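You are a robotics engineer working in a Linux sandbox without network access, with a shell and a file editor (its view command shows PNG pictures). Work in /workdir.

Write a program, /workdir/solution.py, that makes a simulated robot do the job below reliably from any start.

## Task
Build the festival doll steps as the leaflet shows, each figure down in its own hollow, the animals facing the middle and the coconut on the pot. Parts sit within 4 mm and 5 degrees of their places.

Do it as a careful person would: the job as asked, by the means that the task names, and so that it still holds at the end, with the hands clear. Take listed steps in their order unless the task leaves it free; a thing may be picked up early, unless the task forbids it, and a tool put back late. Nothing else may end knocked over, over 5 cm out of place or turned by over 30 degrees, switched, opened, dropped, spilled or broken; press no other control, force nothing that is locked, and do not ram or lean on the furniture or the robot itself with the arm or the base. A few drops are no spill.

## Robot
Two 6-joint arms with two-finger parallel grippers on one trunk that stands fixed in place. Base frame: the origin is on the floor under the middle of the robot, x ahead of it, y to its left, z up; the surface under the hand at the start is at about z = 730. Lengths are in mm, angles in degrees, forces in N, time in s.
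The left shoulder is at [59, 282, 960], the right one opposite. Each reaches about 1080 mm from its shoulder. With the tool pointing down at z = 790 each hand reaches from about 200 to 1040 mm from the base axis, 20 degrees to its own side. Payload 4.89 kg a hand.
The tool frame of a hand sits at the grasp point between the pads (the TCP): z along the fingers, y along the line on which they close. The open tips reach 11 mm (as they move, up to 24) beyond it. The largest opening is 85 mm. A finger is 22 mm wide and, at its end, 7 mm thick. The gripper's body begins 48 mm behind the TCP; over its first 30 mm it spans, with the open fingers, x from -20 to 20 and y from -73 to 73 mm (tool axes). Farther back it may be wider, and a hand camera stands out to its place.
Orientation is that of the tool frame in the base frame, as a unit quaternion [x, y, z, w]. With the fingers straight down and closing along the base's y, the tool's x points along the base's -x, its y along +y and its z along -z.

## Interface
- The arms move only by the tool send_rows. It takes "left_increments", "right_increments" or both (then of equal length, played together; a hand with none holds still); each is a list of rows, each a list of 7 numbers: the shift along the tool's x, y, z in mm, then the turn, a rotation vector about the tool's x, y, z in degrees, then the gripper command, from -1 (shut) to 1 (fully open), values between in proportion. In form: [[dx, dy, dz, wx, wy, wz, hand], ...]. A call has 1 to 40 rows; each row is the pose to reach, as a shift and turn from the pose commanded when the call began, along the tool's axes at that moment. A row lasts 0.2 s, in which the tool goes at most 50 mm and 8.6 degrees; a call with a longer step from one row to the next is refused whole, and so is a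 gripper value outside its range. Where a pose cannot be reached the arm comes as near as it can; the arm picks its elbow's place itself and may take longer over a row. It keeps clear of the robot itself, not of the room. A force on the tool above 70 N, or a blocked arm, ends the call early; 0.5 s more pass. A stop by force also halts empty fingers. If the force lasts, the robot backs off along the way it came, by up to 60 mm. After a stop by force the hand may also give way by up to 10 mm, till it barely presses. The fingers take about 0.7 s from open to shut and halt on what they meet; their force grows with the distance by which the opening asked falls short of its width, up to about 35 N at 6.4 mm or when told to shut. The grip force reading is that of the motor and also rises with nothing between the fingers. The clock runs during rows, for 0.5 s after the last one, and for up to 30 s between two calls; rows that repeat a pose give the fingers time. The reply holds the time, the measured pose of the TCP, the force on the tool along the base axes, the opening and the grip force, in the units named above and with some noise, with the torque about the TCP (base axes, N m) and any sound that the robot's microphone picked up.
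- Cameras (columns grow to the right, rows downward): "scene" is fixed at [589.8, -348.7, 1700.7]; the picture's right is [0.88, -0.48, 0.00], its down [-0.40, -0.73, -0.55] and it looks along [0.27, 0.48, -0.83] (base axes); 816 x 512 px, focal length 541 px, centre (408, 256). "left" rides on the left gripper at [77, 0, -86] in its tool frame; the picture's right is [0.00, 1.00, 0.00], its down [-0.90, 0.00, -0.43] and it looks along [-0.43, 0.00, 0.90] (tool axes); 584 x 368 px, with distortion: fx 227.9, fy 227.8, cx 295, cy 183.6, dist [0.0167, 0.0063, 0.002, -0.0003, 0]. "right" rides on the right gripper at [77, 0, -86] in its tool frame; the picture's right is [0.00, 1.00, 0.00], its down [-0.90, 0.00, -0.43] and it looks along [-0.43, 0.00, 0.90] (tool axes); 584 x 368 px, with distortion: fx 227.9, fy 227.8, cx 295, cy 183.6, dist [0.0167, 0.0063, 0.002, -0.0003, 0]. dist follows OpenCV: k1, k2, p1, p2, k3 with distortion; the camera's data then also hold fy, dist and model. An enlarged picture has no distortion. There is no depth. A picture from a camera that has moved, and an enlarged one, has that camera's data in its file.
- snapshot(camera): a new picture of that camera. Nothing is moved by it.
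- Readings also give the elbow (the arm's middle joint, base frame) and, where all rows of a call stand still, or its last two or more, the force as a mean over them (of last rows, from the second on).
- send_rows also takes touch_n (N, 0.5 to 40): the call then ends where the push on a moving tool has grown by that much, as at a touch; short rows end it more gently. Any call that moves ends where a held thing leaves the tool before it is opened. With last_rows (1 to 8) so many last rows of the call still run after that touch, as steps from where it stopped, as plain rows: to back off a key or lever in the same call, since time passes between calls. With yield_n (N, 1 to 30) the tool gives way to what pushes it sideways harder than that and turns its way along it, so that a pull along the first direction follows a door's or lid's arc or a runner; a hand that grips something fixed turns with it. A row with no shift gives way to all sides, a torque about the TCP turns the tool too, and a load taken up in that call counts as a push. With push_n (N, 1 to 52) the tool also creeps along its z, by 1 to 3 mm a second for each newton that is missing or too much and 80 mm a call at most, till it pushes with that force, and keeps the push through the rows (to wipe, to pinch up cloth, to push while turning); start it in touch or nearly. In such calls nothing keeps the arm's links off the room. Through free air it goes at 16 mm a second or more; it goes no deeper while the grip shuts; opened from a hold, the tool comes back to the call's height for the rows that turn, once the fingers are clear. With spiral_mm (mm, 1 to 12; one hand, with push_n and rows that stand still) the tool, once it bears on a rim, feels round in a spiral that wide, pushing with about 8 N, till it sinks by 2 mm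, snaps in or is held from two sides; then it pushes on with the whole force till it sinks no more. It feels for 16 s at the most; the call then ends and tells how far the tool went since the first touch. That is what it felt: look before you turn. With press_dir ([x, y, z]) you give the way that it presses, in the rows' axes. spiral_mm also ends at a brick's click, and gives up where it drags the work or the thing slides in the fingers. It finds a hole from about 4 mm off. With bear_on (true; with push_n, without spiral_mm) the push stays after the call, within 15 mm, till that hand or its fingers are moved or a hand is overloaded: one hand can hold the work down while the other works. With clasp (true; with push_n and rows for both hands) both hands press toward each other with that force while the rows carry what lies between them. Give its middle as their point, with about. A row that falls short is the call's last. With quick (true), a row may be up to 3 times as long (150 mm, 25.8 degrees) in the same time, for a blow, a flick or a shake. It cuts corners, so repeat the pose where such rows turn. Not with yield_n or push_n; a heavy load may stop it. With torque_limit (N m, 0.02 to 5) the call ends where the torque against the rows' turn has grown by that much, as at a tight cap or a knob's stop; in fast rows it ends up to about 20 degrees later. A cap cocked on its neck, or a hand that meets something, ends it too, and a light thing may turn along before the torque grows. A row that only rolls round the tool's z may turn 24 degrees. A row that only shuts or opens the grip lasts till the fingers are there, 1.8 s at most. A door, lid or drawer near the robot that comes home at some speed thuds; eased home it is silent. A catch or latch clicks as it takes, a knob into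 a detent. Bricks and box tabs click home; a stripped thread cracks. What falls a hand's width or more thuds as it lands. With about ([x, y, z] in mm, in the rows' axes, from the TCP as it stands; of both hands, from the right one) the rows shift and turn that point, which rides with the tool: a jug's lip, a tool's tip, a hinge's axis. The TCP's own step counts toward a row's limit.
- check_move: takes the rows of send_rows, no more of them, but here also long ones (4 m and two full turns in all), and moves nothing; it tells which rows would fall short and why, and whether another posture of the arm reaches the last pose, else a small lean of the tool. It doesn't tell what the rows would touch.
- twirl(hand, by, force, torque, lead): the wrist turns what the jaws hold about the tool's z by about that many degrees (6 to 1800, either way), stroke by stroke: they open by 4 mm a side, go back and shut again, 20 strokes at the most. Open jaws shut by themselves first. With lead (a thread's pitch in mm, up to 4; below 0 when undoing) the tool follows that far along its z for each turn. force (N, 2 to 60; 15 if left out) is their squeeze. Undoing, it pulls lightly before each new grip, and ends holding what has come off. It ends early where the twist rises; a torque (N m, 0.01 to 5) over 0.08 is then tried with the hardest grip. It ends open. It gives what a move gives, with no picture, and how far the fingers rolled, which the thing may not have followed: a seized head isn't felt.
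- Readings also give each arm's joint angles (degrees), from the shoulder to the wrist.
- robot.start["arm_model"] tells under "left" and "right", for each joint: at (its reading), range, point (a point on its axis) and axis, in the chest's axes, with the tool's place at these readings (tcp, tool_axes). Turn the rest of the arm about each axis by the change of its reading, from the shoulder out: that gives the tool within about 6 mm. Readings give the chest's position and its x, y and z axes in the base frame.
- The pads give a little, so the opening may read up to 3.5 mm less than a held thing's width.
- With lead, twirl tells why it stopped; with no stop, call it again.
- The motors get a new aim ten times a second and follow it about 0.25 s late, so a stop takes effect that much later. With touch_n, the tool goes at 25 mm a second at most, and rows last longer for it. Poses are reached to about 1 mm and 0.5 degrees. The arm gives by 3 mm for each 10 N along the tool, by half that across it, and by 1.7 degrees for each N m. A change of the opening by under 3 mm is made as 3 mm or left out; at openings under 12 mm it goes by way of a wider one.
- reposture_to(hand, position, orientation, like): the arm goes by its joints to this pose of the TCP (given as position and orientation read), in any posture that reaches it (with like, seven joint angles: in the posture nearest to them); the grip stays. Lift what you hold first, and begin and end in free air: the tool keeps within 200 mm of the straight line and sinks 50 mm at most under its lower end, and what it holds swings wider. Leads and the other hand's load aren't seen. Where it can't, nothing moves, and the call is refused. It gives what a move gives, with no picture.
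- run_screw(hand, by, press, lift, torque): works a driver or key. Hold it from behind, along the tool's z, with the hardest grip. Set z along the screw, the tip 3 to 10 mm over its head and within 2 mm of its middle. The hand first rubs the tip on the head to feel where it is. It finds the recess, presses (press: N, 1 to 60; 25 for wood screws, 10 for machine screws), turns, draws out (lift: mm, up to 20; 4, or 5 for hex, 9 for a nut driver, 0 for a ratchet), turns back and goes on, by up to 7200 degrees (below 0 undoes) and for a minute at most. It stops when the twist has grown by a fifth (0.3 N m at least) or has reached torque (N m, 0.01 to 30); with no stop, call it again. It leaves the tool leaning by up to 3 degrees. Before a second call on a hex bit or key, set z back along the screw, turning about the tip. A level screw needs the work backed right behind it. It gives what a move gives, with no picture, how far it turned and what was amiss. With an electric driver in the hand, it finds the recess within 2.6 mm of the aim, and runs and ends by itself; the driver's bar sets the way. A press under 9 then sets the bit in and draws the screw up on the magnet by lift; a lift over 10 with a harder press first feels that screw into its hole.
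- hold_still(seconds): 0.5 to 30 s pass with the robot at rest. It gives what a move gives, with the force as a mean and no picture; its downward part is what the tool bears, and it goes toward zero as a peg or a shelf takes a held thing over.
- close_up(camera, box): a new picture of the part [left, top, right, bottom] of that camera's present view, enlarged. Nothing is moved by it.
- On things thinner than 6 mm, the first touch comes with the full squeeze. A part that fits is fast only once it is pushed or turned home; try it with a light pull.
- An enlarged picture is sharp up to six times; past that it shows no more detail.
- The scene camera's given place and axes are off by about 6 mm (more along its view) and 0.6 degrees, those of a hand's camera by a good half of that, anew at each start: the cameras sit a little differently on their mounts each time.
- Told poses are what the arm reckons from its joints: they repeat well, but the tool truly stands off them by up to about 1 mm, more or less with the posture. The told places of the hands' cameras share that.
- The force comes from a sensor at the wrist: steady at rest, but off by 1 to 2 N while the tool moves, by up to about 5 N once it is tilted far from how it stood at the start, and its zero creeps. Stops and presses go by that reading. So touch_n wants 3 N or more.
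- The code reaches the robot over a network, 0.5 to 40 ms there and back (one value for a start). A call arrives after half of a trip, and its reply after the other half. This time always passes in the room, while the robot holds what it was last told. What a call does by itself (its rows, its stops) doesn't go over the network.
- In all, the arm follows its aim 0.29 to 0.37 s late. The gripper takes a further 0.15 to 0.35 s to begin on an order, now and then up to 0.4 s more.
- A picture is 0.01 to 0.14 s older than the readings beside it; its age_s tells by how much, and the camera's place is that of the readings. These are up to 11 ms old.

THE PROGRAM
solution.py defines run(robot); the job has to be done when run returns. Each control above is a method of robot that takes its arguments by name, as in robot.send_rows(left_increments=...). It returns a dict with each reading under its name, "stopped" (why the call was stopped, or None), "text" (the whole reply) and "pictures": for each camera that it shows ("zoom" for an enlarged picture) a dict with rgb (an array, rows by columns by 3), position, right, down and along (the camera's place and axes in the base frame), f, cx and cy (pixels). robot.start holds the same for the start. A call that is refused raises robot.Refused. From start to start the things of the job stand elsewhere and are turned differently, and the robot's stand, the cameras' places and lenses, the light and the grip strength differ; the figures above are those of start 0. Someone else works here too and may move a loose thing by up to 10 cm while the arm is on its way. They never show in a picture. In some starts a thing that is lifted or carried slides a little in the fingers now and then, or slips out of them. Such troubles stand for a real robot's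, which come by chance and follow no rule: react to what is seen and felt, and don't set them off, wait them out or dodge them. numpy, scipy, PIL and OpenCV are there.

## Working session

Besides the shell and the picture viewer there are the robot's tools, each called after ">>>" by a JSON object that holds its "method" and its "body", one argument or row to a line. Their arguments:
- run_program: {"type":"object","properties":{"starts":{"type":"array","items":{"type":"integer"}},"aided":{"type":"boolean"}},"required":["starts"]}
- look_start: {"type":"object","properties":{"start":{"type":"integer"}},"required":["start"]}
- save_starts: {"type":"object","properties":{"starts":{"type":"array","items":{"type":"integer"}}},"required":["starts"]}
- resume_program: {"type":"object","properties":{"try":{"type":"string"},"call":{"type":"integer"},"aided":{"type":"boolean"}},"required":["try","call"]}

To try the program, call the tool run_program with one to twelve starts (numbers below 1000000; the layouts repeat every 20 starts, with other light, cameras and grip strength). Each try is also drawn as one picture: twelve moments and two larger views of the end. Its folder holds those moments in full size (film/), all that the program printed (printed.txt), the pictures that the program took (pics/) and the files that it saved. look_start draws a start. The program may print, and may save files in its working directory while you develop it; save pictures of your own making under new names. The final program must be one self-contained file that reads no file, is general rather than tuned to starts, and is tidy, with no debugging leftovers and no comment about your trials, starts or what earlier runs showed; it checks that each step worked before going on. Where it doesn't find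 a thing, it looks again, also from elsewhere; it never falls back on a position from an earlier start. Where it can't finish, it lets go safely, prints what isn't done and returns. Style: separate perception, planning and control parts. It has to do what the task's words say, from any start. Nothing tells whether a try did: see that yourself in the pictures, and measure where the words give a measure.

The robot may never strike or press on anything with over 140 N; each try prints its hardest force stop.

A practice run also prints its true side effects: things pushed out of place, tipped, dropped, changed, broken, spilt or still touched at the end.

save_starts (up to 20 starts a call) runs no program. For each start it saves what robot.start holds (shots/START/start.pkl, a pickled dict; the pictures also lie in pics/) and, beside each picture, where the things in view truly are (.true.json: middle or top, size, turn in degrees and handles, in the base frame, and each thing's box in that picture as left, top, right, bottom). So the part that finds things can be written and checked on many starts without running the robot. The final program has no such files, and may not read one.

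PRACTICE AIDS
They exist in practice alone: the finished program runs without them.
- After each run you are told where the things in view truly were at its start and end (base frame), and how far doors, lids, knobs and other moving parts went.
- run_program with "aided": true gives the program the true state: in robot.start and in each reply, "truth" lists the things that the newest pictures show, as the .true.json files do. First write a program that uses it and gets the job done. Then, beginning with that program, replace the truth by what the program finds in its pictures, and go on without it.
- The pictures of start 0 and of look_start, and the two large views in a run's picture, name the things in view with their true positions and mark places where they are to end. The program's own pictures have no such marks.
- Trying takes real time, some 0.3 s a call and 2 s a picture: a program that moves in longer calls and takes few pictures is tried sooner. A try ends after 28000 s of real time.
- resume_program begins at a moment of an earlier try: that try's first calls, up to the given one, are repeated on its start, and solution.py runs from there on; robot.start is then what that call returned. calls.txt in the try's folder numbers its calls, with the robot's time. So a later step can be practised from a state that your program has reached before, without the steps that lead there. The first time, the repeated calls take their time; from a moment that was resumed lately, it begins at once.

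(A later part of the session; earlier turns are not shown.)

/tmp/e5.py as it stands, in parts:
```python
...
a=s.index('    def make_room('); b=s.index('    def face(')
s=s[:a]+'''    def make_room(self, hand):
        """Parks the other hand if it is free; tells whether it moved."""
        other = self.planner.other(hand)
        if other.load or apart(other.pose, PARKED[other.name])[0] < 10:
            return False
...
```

View /workdir/runs/024_start70/film.png

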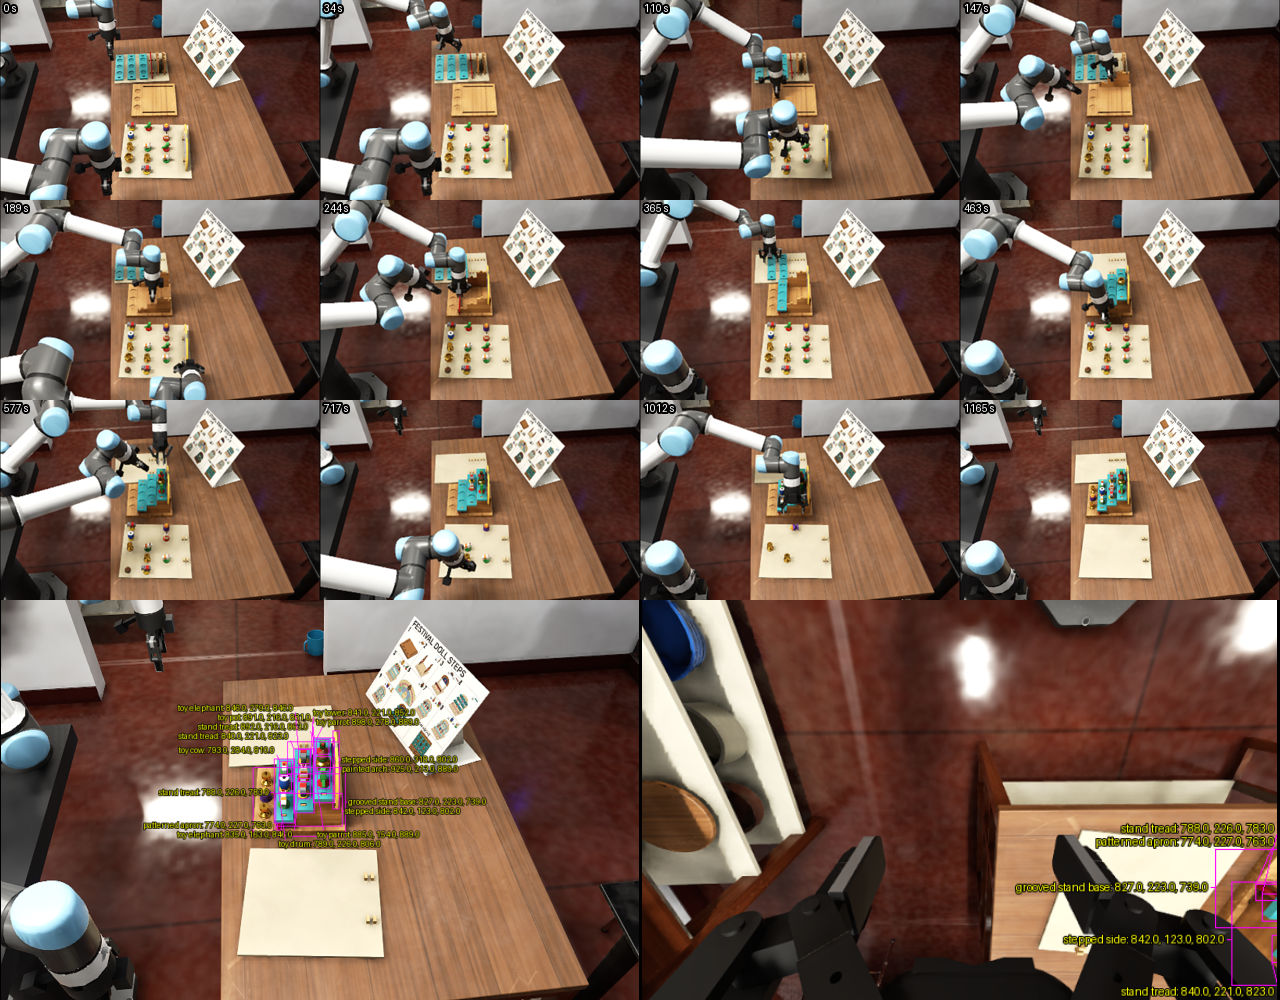

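```bash
cd /workdir && for s in 70 71 72 73 74 75 76 77 78 79; do ls runs/024_start$s/pics/*.png | tail -4 | tr '\n' ' '; echo; done; sed -n 1,392p src/h_job.py
```

```text
runs/024_start70/pics/485_zoom.png runs/024_start70/pics/486_zoom.png runs/024_start70/pics/487_zoom.png runs/024_start70/pics/488_zoom.png 
runs/024_start71/pics/381_zoom.png runs/024_start71/pics/382_zoom.png runs/024_start71/pics/383_zoom.png runs/024_start71/pics/384_zoom.png 
runs/024_start72/pics/472_zoom.png runs/024_start72/pics/473_zoom.png runs/024_start72/pics/474_zoom.png runs/024_start72/pics/475_zoom.png 
runs/024_start73/pics/424_zoom.png runs/024_start73/pics/425_zoom.png runs/024_start73/pics/426_zoom.png runs/024_start73/pics/427_zoom.png 
runs/024_start74/pics/429_zoom.png runs/024_start74/pics/430_zoom.png runs/024_start74/pics/431_zoom.png runs/024_start74/pics/432_zoom.png 
runs/024_start75/pics/369_zoom.png runs/024_start75/pics/370_zoom.png runs/024_start75/pics/371_zoom.png runs/024_start75/pics/372_zoom.png 
runs/024_start76/pics/373_zoom.png runs/024_start76/pics/374_zoom.png runs/024_start76/pics/375_zoom.png runs/024_start76/pics/376_zoom.png 
runs/024_start77/pics/484_zoom.png runs/024_start77/pics/485_zoom.png runs/024_start77/pics/486_zoom.png runs/024_start77/pics/487_zoom.png 
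runs/024_start78/pics/398_zoom.png runs/024_start78/pics/399_zoom.png runs/024_start78/pics/400_zoom.png runs/024_start78/pics/401_zoom.png 
runs/024_start79/pics/392_zoom.png runs/024_start79/pics/393_zoom.png runs/024_start79/pics/394_zoom.png runs/024_start79/pics/395_zoom.png 


# =============================================================================
# The job
# =============================================================================

PARKED = {"left": shift(480, 520, 1030) @ TOOL_DOWN, "right": shift(480, -440, 1030) @ TOOL_DOWN}
WORK_AREA = {"left": np.array([830.0, 520.0, TABLE_Z]), "right": np.array([830.0, -80.0, TABLE_Z])}
# Places to look from: the azimuth, tilt and roll of the tool.
STATIONS = ((0, 5), (50, 15), (-50, 20), (10, 30, 180))
ALL_SIDES = ((0, 20), (65, 20), (-65, 20), (0, 0, 180))
WATCH_POSTS = ((5, 35), (25, 45), (-20, 40), (5, 25))


class Builder:
    def __init__(self, robot):
        self.world = World()
        self.hands = {name: Hand(robot, name) for name in ("left", "right")}
        self.eyes = Perception(robot, self.hands, self.world)
        self.planner = Planner(self.hands, self.world)
        self.base_is_near = False

    # ---- getting about -------------------------------------------------------

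    def make_room(self, hand):
        """Parks the other hand if it is free; tells whether it moved."""
        other = self.planner.other(hand)
        if other.load or apart(other.pose, PARKED[other.name])[0] < 10:
            return False
        route = self.planner.any_route(other, PARKED[other.name])
        if route:
            other.travel(route)
        return bool(route)

    def go(self, hand, target):
        """Moves a hand through free air, parking the other one if it is in the way."""
        if max(apart(hand.pose, target)) < 1:
            return
        route = self.planner.route(hand, target, ROOMY)
        if route is None:
            self.make_room(hand)
            route = self.planner.any_route(hand, target)
        if route is None:
            raise Trouble(f"the {hand.name} arm has no free way")
        hand.travel(route)

    def face(self, hand, target, distance, azimuth, tilt, roll=0):
        """Brings a hand's camera to look at the target, as nearly as it can from this side of its shoulder."""
        toward = target - hand.arm.shoulder
        azimuth += np.degrees(np.arctan2(toward[1], toward[0]))
        wishes = [(distance + farther, azimuth + aside, tilt + more, roll)
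                  for aside in (0, -20, 20) for farther in (0, 50, 100) for more in (0, 8, 16, 28)]
        pose = self.planner.viewpoint(hand, target, wishes)
        if pose is None:
            return False
        hand.opening = FULL_OPENING
        try:
            self.go(hand, pose)
        except Trouble:
            return False
        return True

    # ---- learning where things are -------------------------------------------

    def circle(self, hand, area, distance, tiles, least):
        """Looks at an area from one side after another, and yields the newest pictures."""
        views = []
        for station in STATIONS:
            if self.face(hand, area[0], distance, *station):
                views.append(self.eyes.look_over(hand.name, area, tiles))
                if len(views) >= least:
                    yield sum(views[-2:], [])

    def find(self, kinds, hand, area, distance, tiles=1, least=1):
        """Finds all things of these kinds that stand in an area."""
        for views in self.circle(hand, area, distance, tiles, least):
            self.eyes.discover(kinds, views, area)
            if not self.world.missing(kinds):
                return
        raise Trouble("not found: " + ", ".join(kind.name for kind in self.world.missing(kinds)))

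    def calibrate(self, hand):
        base = self.world.base
        for stations in (((300, 0, 18, -110), (290, 0, 32, -15), (300, 25, 25, 70), (300, 0, 25, 150)),
                         ((330, 20, 25, 120), (330, -20, 25, 40), (330, 0, 35, -50), (330, 0, 20, -130))):
            views = [self.eyes.look(hand.name, base.corners(15)) for station in stations if self.face(hand, base.middle, *station)]
            if len(views) > 2 and self.eyes.calibrate(hand.name, views):
                return
        raise Trouble(f"the {hand.name} camera could not be calibrated")

    def survey(self):
        world, (left, right) = self.world, self.hands.values()
        self.find([BASE], left, (WORK_AREA["left"] - 270 * Y, 150 * X, 200 * Y), 430)
        self.eyes.discover([LEAFLET], [self.eyes.look("scene")], (WORK_AREA["left"] + 300 * X, 130 * X, 250 * Y))
        for hand, kind in ((left, BOARD_TRAY), (right, FIGURE_TRAY)):
            self.calibrate(hand)
            self.find([kind], hand, (WORK_AREA[hand.name], 200 * X, 200 * Y), 450)
            tray = world.all(kind)[0]
            top = np.r_[tray.middle[:2], TRAY_Z], 175 * tray.pose[:3, 0], 160 * tray.pose[:3, 1]
            self.find(KEPT_ON[kind], hand, top, 340, 1 if hand is left else 2, 2)
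        world.fixtures += [(blocks_shape(8), board.pose @ turn(Z, board.kind.blocks)) for board in world.all(SIDE, APRON, ARCH)]
        world.unexplored = []

    def free_hand(self, point):
        """The empty hand nearest to a point, with the other one out of its way."""
        hand = min((hand for hand in self.hands.values() if not hand.load), key=lambda hand: np.linalg.norm(hand.arm.shoulder - point))
        self.make_room(hand)
        return hand

    def examine(self, thing):
        """Looks at a thing that has turned up from all round, to settle how it lies."""
        hand, kind, middle = self.free_hand(thing.middle), thing.kind, thing.middle
        views = [self.eyes.look(hand.name, thing.corners(35)) for station in ALL_SIDES
                 if self.face(hand, middle, 170 + kind.shape.radius, *station)]
        if len(views) > 1:
            self.world.forget(thing)
            reach = 10 + 0.3 * kind.shape.radius
            self.eyes.discover([kind], views, (middle, reach * X, reach * Y), fallen=True)

    def search(self, stray):
        """Searches where a lost thing was last, then farther around, and notes what else was disturbed there."""
        world, last = self.world, np.r_[stray.middle[:2], TRAY_Z]
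        for middle, reach, distance in [(last, 125, 270), (last, 260, 400)] + [(middle, 280, 420) for middle in WORK_AREA.values()]:
            area = middle, reach * X, reach * Y
            for views in self.circle(self.free_hand(middle), area, distance + stray.kind.shape.radius, 2 if stray.kind.is_figure else 1, 2):
                if stray is world.base or not self.eyes.is_borne_out(world.base, views):
                    self.eyes.locate_stand(views, area)
                    self.base_is_near = False
                self.eyes.review(views, last, 110)
                for thing in self.eyes.discover(PARTS, views, area, fallen=True):
                    self.examine(thing)
                if stray not in world.strays:
                    return
        world.strays.remove(stray)
        raise Trouble(f"the {stray.kind.name} could not be found again")

    def inspect(self):
        """Looks the stand over, and frees the places of things that sit right in neither of two looks."""
        world, doubtful, looks = self.world, self.world.open_places, 0
        hand = self.free_hand(world.base.middle)
        for station in ((0, 25), (30, 15), (-25, 30)):
            if doubtful and looks < 2 and self.face(hand, world.base.middle + 90 * Z, 320, *station):
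                doubtful, looks = [place for place in doubtful if not self.sits_right(hand, place)], looks + 1
        for place in doubtful if looks else ():
            world.forget(place.thing)

    def sits_right(self, hand, place):
        """A rough check from afar, which leaves the close measure of the thing as it was."""
        world, thing = self.world, place.thing
        offset = inverse(world.seat(place)) @ thing.pose
        sits = self.eyes.locate_placed(place, [self.eyes.look(hand.name, thing.corners(25))]) and world.fits(place, thing, 1.8)
        thing.pose = world.seat(place) @ offset
        return sits

    # ---- taking and leaving --------------------------------------------------

    def reach_for(self, hand, thing, grasp):
        """Looks at a thing from just behind the grasp, moves in and shuts the fingers on it."""
        self.planner.failures[hand, thing, grasp] += 1
        hand.opening = self.planner.opening_for(hand, thing, grasp)
        back, giver = shift(0, 0, -grasp.back), self.planner.other(hand)
        self.go(hand, thing.pose @ grasp.pose @ back)
        if abs(hand.width - hand.opening) > 3:
            hand.set_opening(hand.opening)
        expected, shows = thing.middle, self.eyes.locate(thing, [self.eyes.look(hand.name, thing.corners(14))])
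        if giver.load is not thing and (not shows or np.linalg.norm(thing.middle - expected) > 8):
            raise Lost(thing, "is not where it was")
        if not shows:
            giver.check_grip()
            raise Trouble(f"the {thing.kind.name} does not show in the other hand")
        for neighbour in self.eyes.gone([self.eyes.look(hand.name)], thing.middle, 120):
            raise Lost(neighbour, "is not where it was")
        target = thing.pose @ grasp.pose
        if not self.planner.is_clear(hand, target, thing, hand.opening):
            raise Trouble(f"the {thing.kind.name} cannot be taken as planned")
        hand.slide((target @ shift(0, 0, 4 - grasp.back), 5), (target @ shift(0, 0, -8), 5), (target, 3), touch_n=6)
        if apart(hand.pose, target)[0] > 2.5 or not hand.close_on(thing, grasp):
            self.planner.failures[grasp.style] += 1
            hand.set_opening(min(grasp.width + grasp.play, FULL_OPENING))
            hand.slide((hand.aim @ back, 12))
            raise Trouble(f"the {thing.kind.name} was not handed over") if giver.load is thing else Lost(thing, "was not gripped")
        self.planner.failures[hand, thing, grasp] -= 1

    def pick(self, hand, thing, grasp):
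        self.reach_for(hand, thing, grasp)
        hand.slide((shift(0, 0, LIFT) @ hand.aim, 8))

    def bring(self, hand, pose):
        """Carries the held thing to a pose in the air, and looks how it sits in the fingers."""
        self.go(hand, pose @ hand.grasp.pose)
        if not self.eyes.locate_held(hand, [self.eyes.look(hand.name, hand.load.corners(14))]):
            hand.check_grip()

    def hand_over(self, giver, pose, grasp):
        self.bring(giver, pose)
        self.reach_for(self.planner.other(giver), giver.load, grasp)
        giver.let_go(2 * RELEASE_GAP)

    def set_down(self, hand, pose):
        self.bring(hand, shift(0, 0, LIFT) @ pose)
        hand.slide((shift(0, 0, 8) @ pose @ hand.grasp.pose, 5), (shift(0, 0, -8) @ pose @ hand.grasp.pose, 2), touch_n=3)
        hand.let_go()

    def set_aside(self, hand, wanted=()):
        cost, pose = self.planner.choose_spot(hand, hand.load, hand.grasp, shunned=wanted)
        if not np.isfinite(cost):
            raise Trouble(f"there is no room to set the {hand.load.kind.name} down")
        self.set_down(hand, pose)

    def drag(self, thing, hand, press, pull):
        """Slides a thing under the finger tips, and looks where it has come to lie."""
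        hand.opening = 0
        self.go(hand, shift(0, 0, LIFT) @ thing.pose @ press.pose)
        hand.slide((shift(0, 0, -12) @ thing.pose @ press.pose, 3), touch_n=4)
        hand.slide((shift(0, 0, -1.5) @ hand.aim, 2), (shift(*pull - 1.5 * Z) @ hand.aim, 5), touch_n=25)
        hand.slide((shift(0, 0, LIFT) @ hand.aim, 8))
        thing.pose = shift(*pull) @ thing.pose
        self.examine(thing)

    def draw_base_near(self):
        """Slides the base toward the robot if the arch could not be put on it otherwise."""
        world, hand, grasps = self.world, self.hands["left"], grasps_of(BASE)
        pull = self.planner.base_shift()
        if pull.any():
            self.reach_for(hand, world.base, grasps[np.argmin(self.planner.take_costs(hand, world.base, grasps))])
            hand.slide((shift(*pull) @ hand.aim, 5))
            hand.let_go()
            for place in world.places:
                if place.thing:
                    place.thing.pose = world.seat(place)
        self.base_is_near = True

    # ---- building ------------------------------------------------------------

    def watch(self, hand, place, attempt):
        """Brings the other hand's camera to look at a place; gives the names of the cameras that see it."""
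        watcher = self.planner.other(hand)
        target, distance = (self.world.seat(place)[:3, 3] + 20 * Z, 340) if place.kind.is_figure else (self.world.base.middle + 70 * Z, 440)
        return [hand.name] + [watcher.name] * self.face(watcher, target, distance, *WATCH_POSTS[attempt])

    def measure(self, hand, place, cameras):
        """Looks at the held thing and at its place. Gives how far the thing was from where it was
        thought to be, or infinity if the pictures leave doubt."""
        thing, expected = hand.load, hand.load.pose
        seat = Thing(thing.kind, self.world.nearest_seat(place, thing.pose))
        points = np.vstack([thing.corners(8), seat.corners(30)])
        held, borne = self.eyes.measure(hand, place, [self.eyes.look(camera, points) for camera in cameras])
        if not held:
            hand.check_grip()
        if len(cameras) > 1 and not borne:
            raise Lost(self.world.bearer(place), "is not where it was")
        return apart(expected, thing.pose)[0] if held and borne else np.inf

    def insert(self, hand, place, nudge, slack):
        """Lowers the held thing till it touches; tells whether it got down to its seat, and lifts it again if not."""
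        kind, seated = place.kind, shift(*nudge) @ self.world.nearest_seat(place, hand.load.pose) @ hand.grasp.pose
        if not self.planner.is_clear(hand, seated, hand.load, hand.width + RELEASE_GAP):
            raise Trouble(f"the {kind.name} has slid too far in the fingers")
        above, rim, below = (shift(0, 0, height) @ seated for height in (kind.entry + 7, kind.entry + 2, -6))
        hand.slide((above, 5), (rim, 2), (below, 2), touch_n=4 if kind.is_figure else 9)
        if hand.pose[2, 3] - seated[2, 3] < slack:
            return True
        hand.slide((above, 8), (shift(*hover_shift(kind, self.world.base.pose)) @ seated, 8), rest=2)
        return False

    def put(self, hand, place, seat):
        """Puts the held thing into its place and checks that it sits there.
        Where an end catches and tips up, the next aim is nudged away from that end."""
        thing, kind, cameras, nudge = hand.load, place.kind, [hand.name], np.zeros(3)
        self.go(hand, shift(*hover_shift(kind, self.world.base.pose)) @ seat @ hand.grasp.pose)
        for attempt in range(len(WATCH_POSTS)):
            upright, lengthwise = thing.pose[:3, 2], hand.pads[:3, 0]
            if attempt or kind.entry > HOLLOW_DEPTH or self.measure(hand, place, cameras) > 2.5:
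                cameras = self.watch(hand, place, attempt)
                if self.measure(hand, place, cameras) == np.inf:
                    continue
            if attempt:
                nudge += lengthwise * np.clip(50 * (thing.pose[:3, 2] - upright) @ lengthwise, -0.6, 0.6)
            if self.insert(hand, place, nudge, 1.8 + 0.5 * attempt):
                break
        else:
            hand.grasp.setbacks += 1
            self.inspect()
            raise Trouble(f"the {kind.name} does not go into its place")
        hand.let_go()
        place.thing = thing
        if not self.eyes.locate_placed(place, [self.eyes.look(camera, thing.corners(25)) for camera in cameras]):
            raise Lost(thing, "did not stay in its place")
        if not self.world.fits(place, thing):
            place.thing = None
            raise Trouble(f"the {kind.name} does not sit right")

    def fetch(self, place):
        """Picks up a thing for the place, or one that is in the way; what cannot be taken is slid free first."""
        world, planner = self.world, self.planner
        on_seat = world.crowding(place.kind, world.seat(place), 8)
        wanted = [thing for thing in on_seat if thing.kind is place.kind] or world.loose(place.kind)
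        blocking = [thing for thing in on_seat if thing not in wanted]
        things = blocking or wanted

        def choose():
            return planner.choose_clearing(blocking, wanted) if blocking else planner.choose_pick(place, wanted)

        if not (choice := choose()):
            near = [other for part in things + [Thing(place.kind, world.seat(place))] for other in world.crowding(part.kind, part.pose, 70)]
            near = [other for other in dict.fromkeys(near) if other not in blocking + wanted]
            with world.without(near):
                would_help = near and choose()
            choice = would_help and planner.choose_clearing(near, wanted)
        if choice:
            self.pick(*choice)
        elif drag := planner.choose_drag(things[0]):
            self.drag(things[0], *drag)
        else:
            raise Lost(things[0], "cannot be taken as it seems to lie")

    def deliver(self, hand, place):
        """Brings the held thing to its place, or first changes the grasp on it."""
        cost, seat = self.planner.choose_seat(hand, place)
        if (burden := cost + 20 * hand.grasp.setbacks) > DETOUR:
            onward, pose, grasp = self.planner.choose_regrasp(hand, hand.load, hand.grasp, self.planner.onward_costs(place, hand.load))
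            if onward < burden + hand.grasp.cost:
                return self.hand_over(hand, pose, grasp) if grasp else self.set_down(hand, pose)
        if not np.isfinite(cost):
            raise Trouble(f"the {place.kind.name} cannot be brought to its place")
        return self.put(hand, place, seat)

    def advance(self, place):
        """Takes the next step toward filling a place."""
        hand = next((hand for hand in self.hands.values() if hand.load), None)
        if self.world.strays:
            self.search(self.world.strays[0])
        elif hand and hand.load.kind is place.kind:
            self.deliver(hand, place)
        elif hand:
            self.set_aside(hand, self.world.loose(place.kind))
        elif not self.base_is_near and self.world.loose(ARCH):
            self.draw_base_near()
        else:
            self.fetch(place)

    def next_place(self, steps):
        """The first empty place that is still worth trying; only figures may be passed over."""
        at_hand = [thing.kind for thing in self.world.loose(*PARTS) + self.world.strays]
        for place in self.world.places:
            if not place.thing and self.world.bearer(place) and place.kind in at_hand and steps[place] < 30:
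                return place
            if not place.thing and not place.kind.is_figure:
                return None
        return None

    def build(self):
        self.survey()
        steps = collections.Counter()
        for _ in range(3):
            while place := self.next_place(steps):
                steps[place] += 1
                try:
                    self.advance(place)
                except Trouble as trouble:
                    print(f"{place.name}: {trouble}")
                    if isinstance(trouble, Lost):
                        self.world.forget(trouble.thing)
            if any(hand.load for hand in self.hands.values()):
                return
            self.inspect()
            if not self.next_place(steps):
                return

    def withdraw(self):
        """Leaves the hands empty and clear of the work."""
        for hand in self.hands.values():
            with contextlib.suppress(Trouble):
                if hand.load:
                    self.set_aside(hand)
            with contextlib.suppress(Trouble):
                if hand.load:
                    hand.slide((shift(0, 0, TABLE_Z - hand.pose[2, 3]) @ hand.aim, 5), touch_n=4)
                    hand.let_go()
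            with contextlib.suppress(Trouble):
                self.go(hand, PARKED[hand.name])


def run(robot):
    builder = Builder(robot)
    for phase in (builder.build, builder.withdraw):
        try:
            phase()
        except (Trouble, robot.Refused) as trouble:
            print(f"Stopped: {trouble}")
    missing = [place.name for place in builder.world.places if not place.thing]
    print("Not done: " + ", ".join(missing) if missing else "The doll steps are built.")
```

```bash
cd /workdir && python3 - <<'E'
import cv2,numpy as np,glob,json
ims=[]
for s in range(70,80):
    fs=sorted(glob.glob(f'runs/024_start{s}/pics/*.png'))
    last=[f for f in fs[-45:]]
    print(s,[f.split('/')[-1] for f in last if 'zoom' not in f])
E
```

```text
70 []
71 []
72 []
73 []
74 []
75 []
76 []
77 []
78 []
79 []
```

```bash
cd /workdir && python3 - <<'E'
import cv2,numpy as np,glob,json
fs=sorted(glob.glob('runs/024_start70/pics/*.png'))[-42:]
ims=[]
for f in fs:
    i=cv2.imread(f); i=cv2.resize(i,(212,134),interpolation=cv2.INTER_AREA); cv2.putText(i,f.split('/')[-1][:3],(2,12),0,0.4,(255,255,255),1); ims.append(i)
cv2.imwrite('view/a.png',np.vstack([np.hstack(ims[i:i+6]) for i in range(0,42,6)]))
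E
```

```text
(no output)
```

View /workdir/view/a.png

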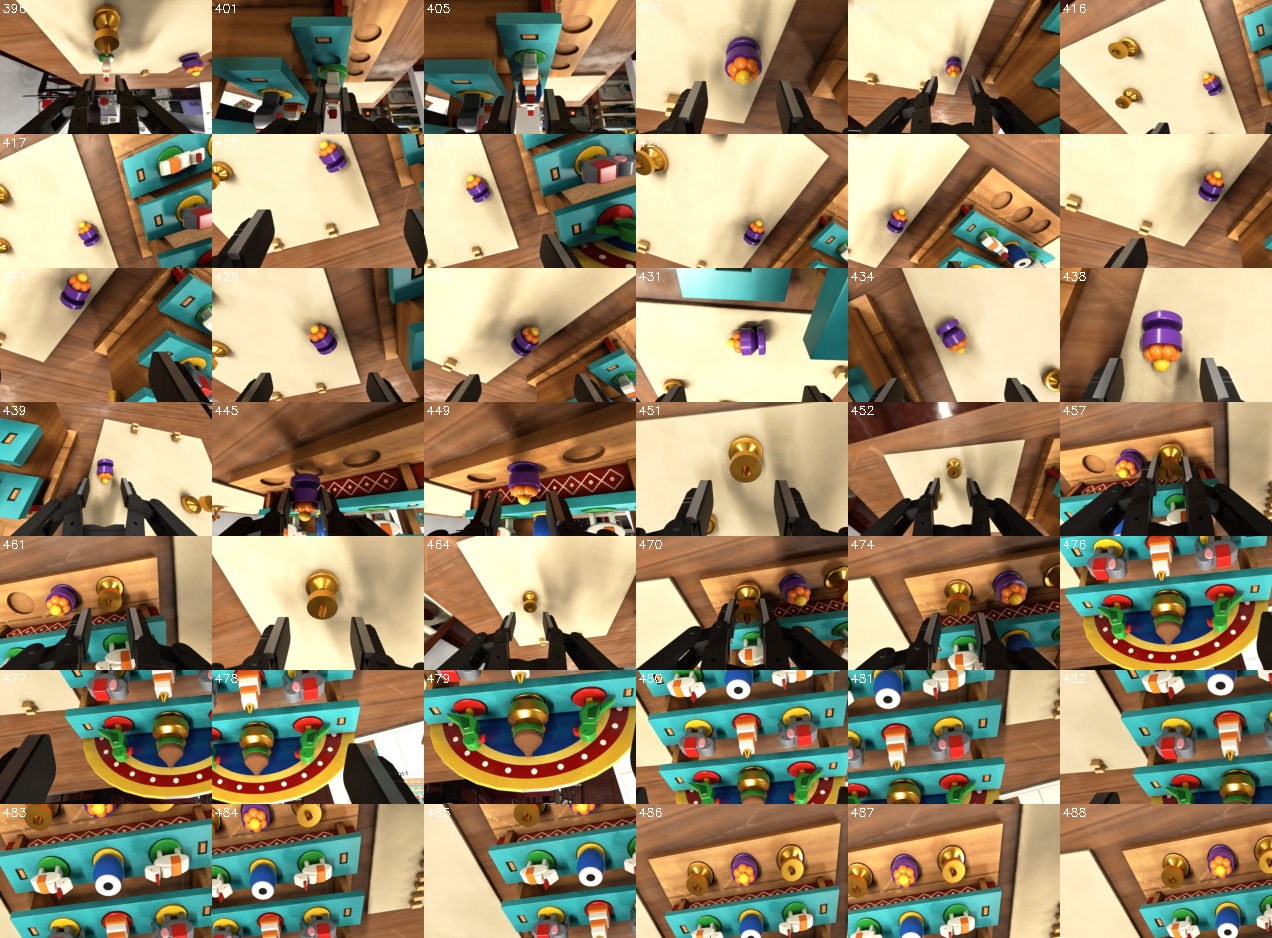

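```bash
cd /workdir && cat > dev/endv.py <<'E'
import cv2,numpy as np,glob,sys
run=sys.argv[1]; starts=sys.argv[3:]
rows=[]
for s in starts:
    fs=sorted(glob.glob(f'runs/{run}_start{s}/pics/*.png'))
    row=[]
    for k in (-13,-9,-6,-3):
        i=cv2.resize(cv2.imread(fs[k]),(320,200),interpolation=cv2.INTER_AREA); cv2.putText(i,f'{s}:'+fs[k].split('/')[-1][:3],(2,14),0,0.5,(255,255,255),2); row.append(i)
    rows.append(np.hstack(row))
cv2.imwrite(sys.argv[2],np.vstack(rows))
E
python3 dev/endv.py 024 view/a.png 70 71 72 73 74; python3 dev/endv.py 024 view/b.png 75 76 77 78 79
```

```text
(no output)
```

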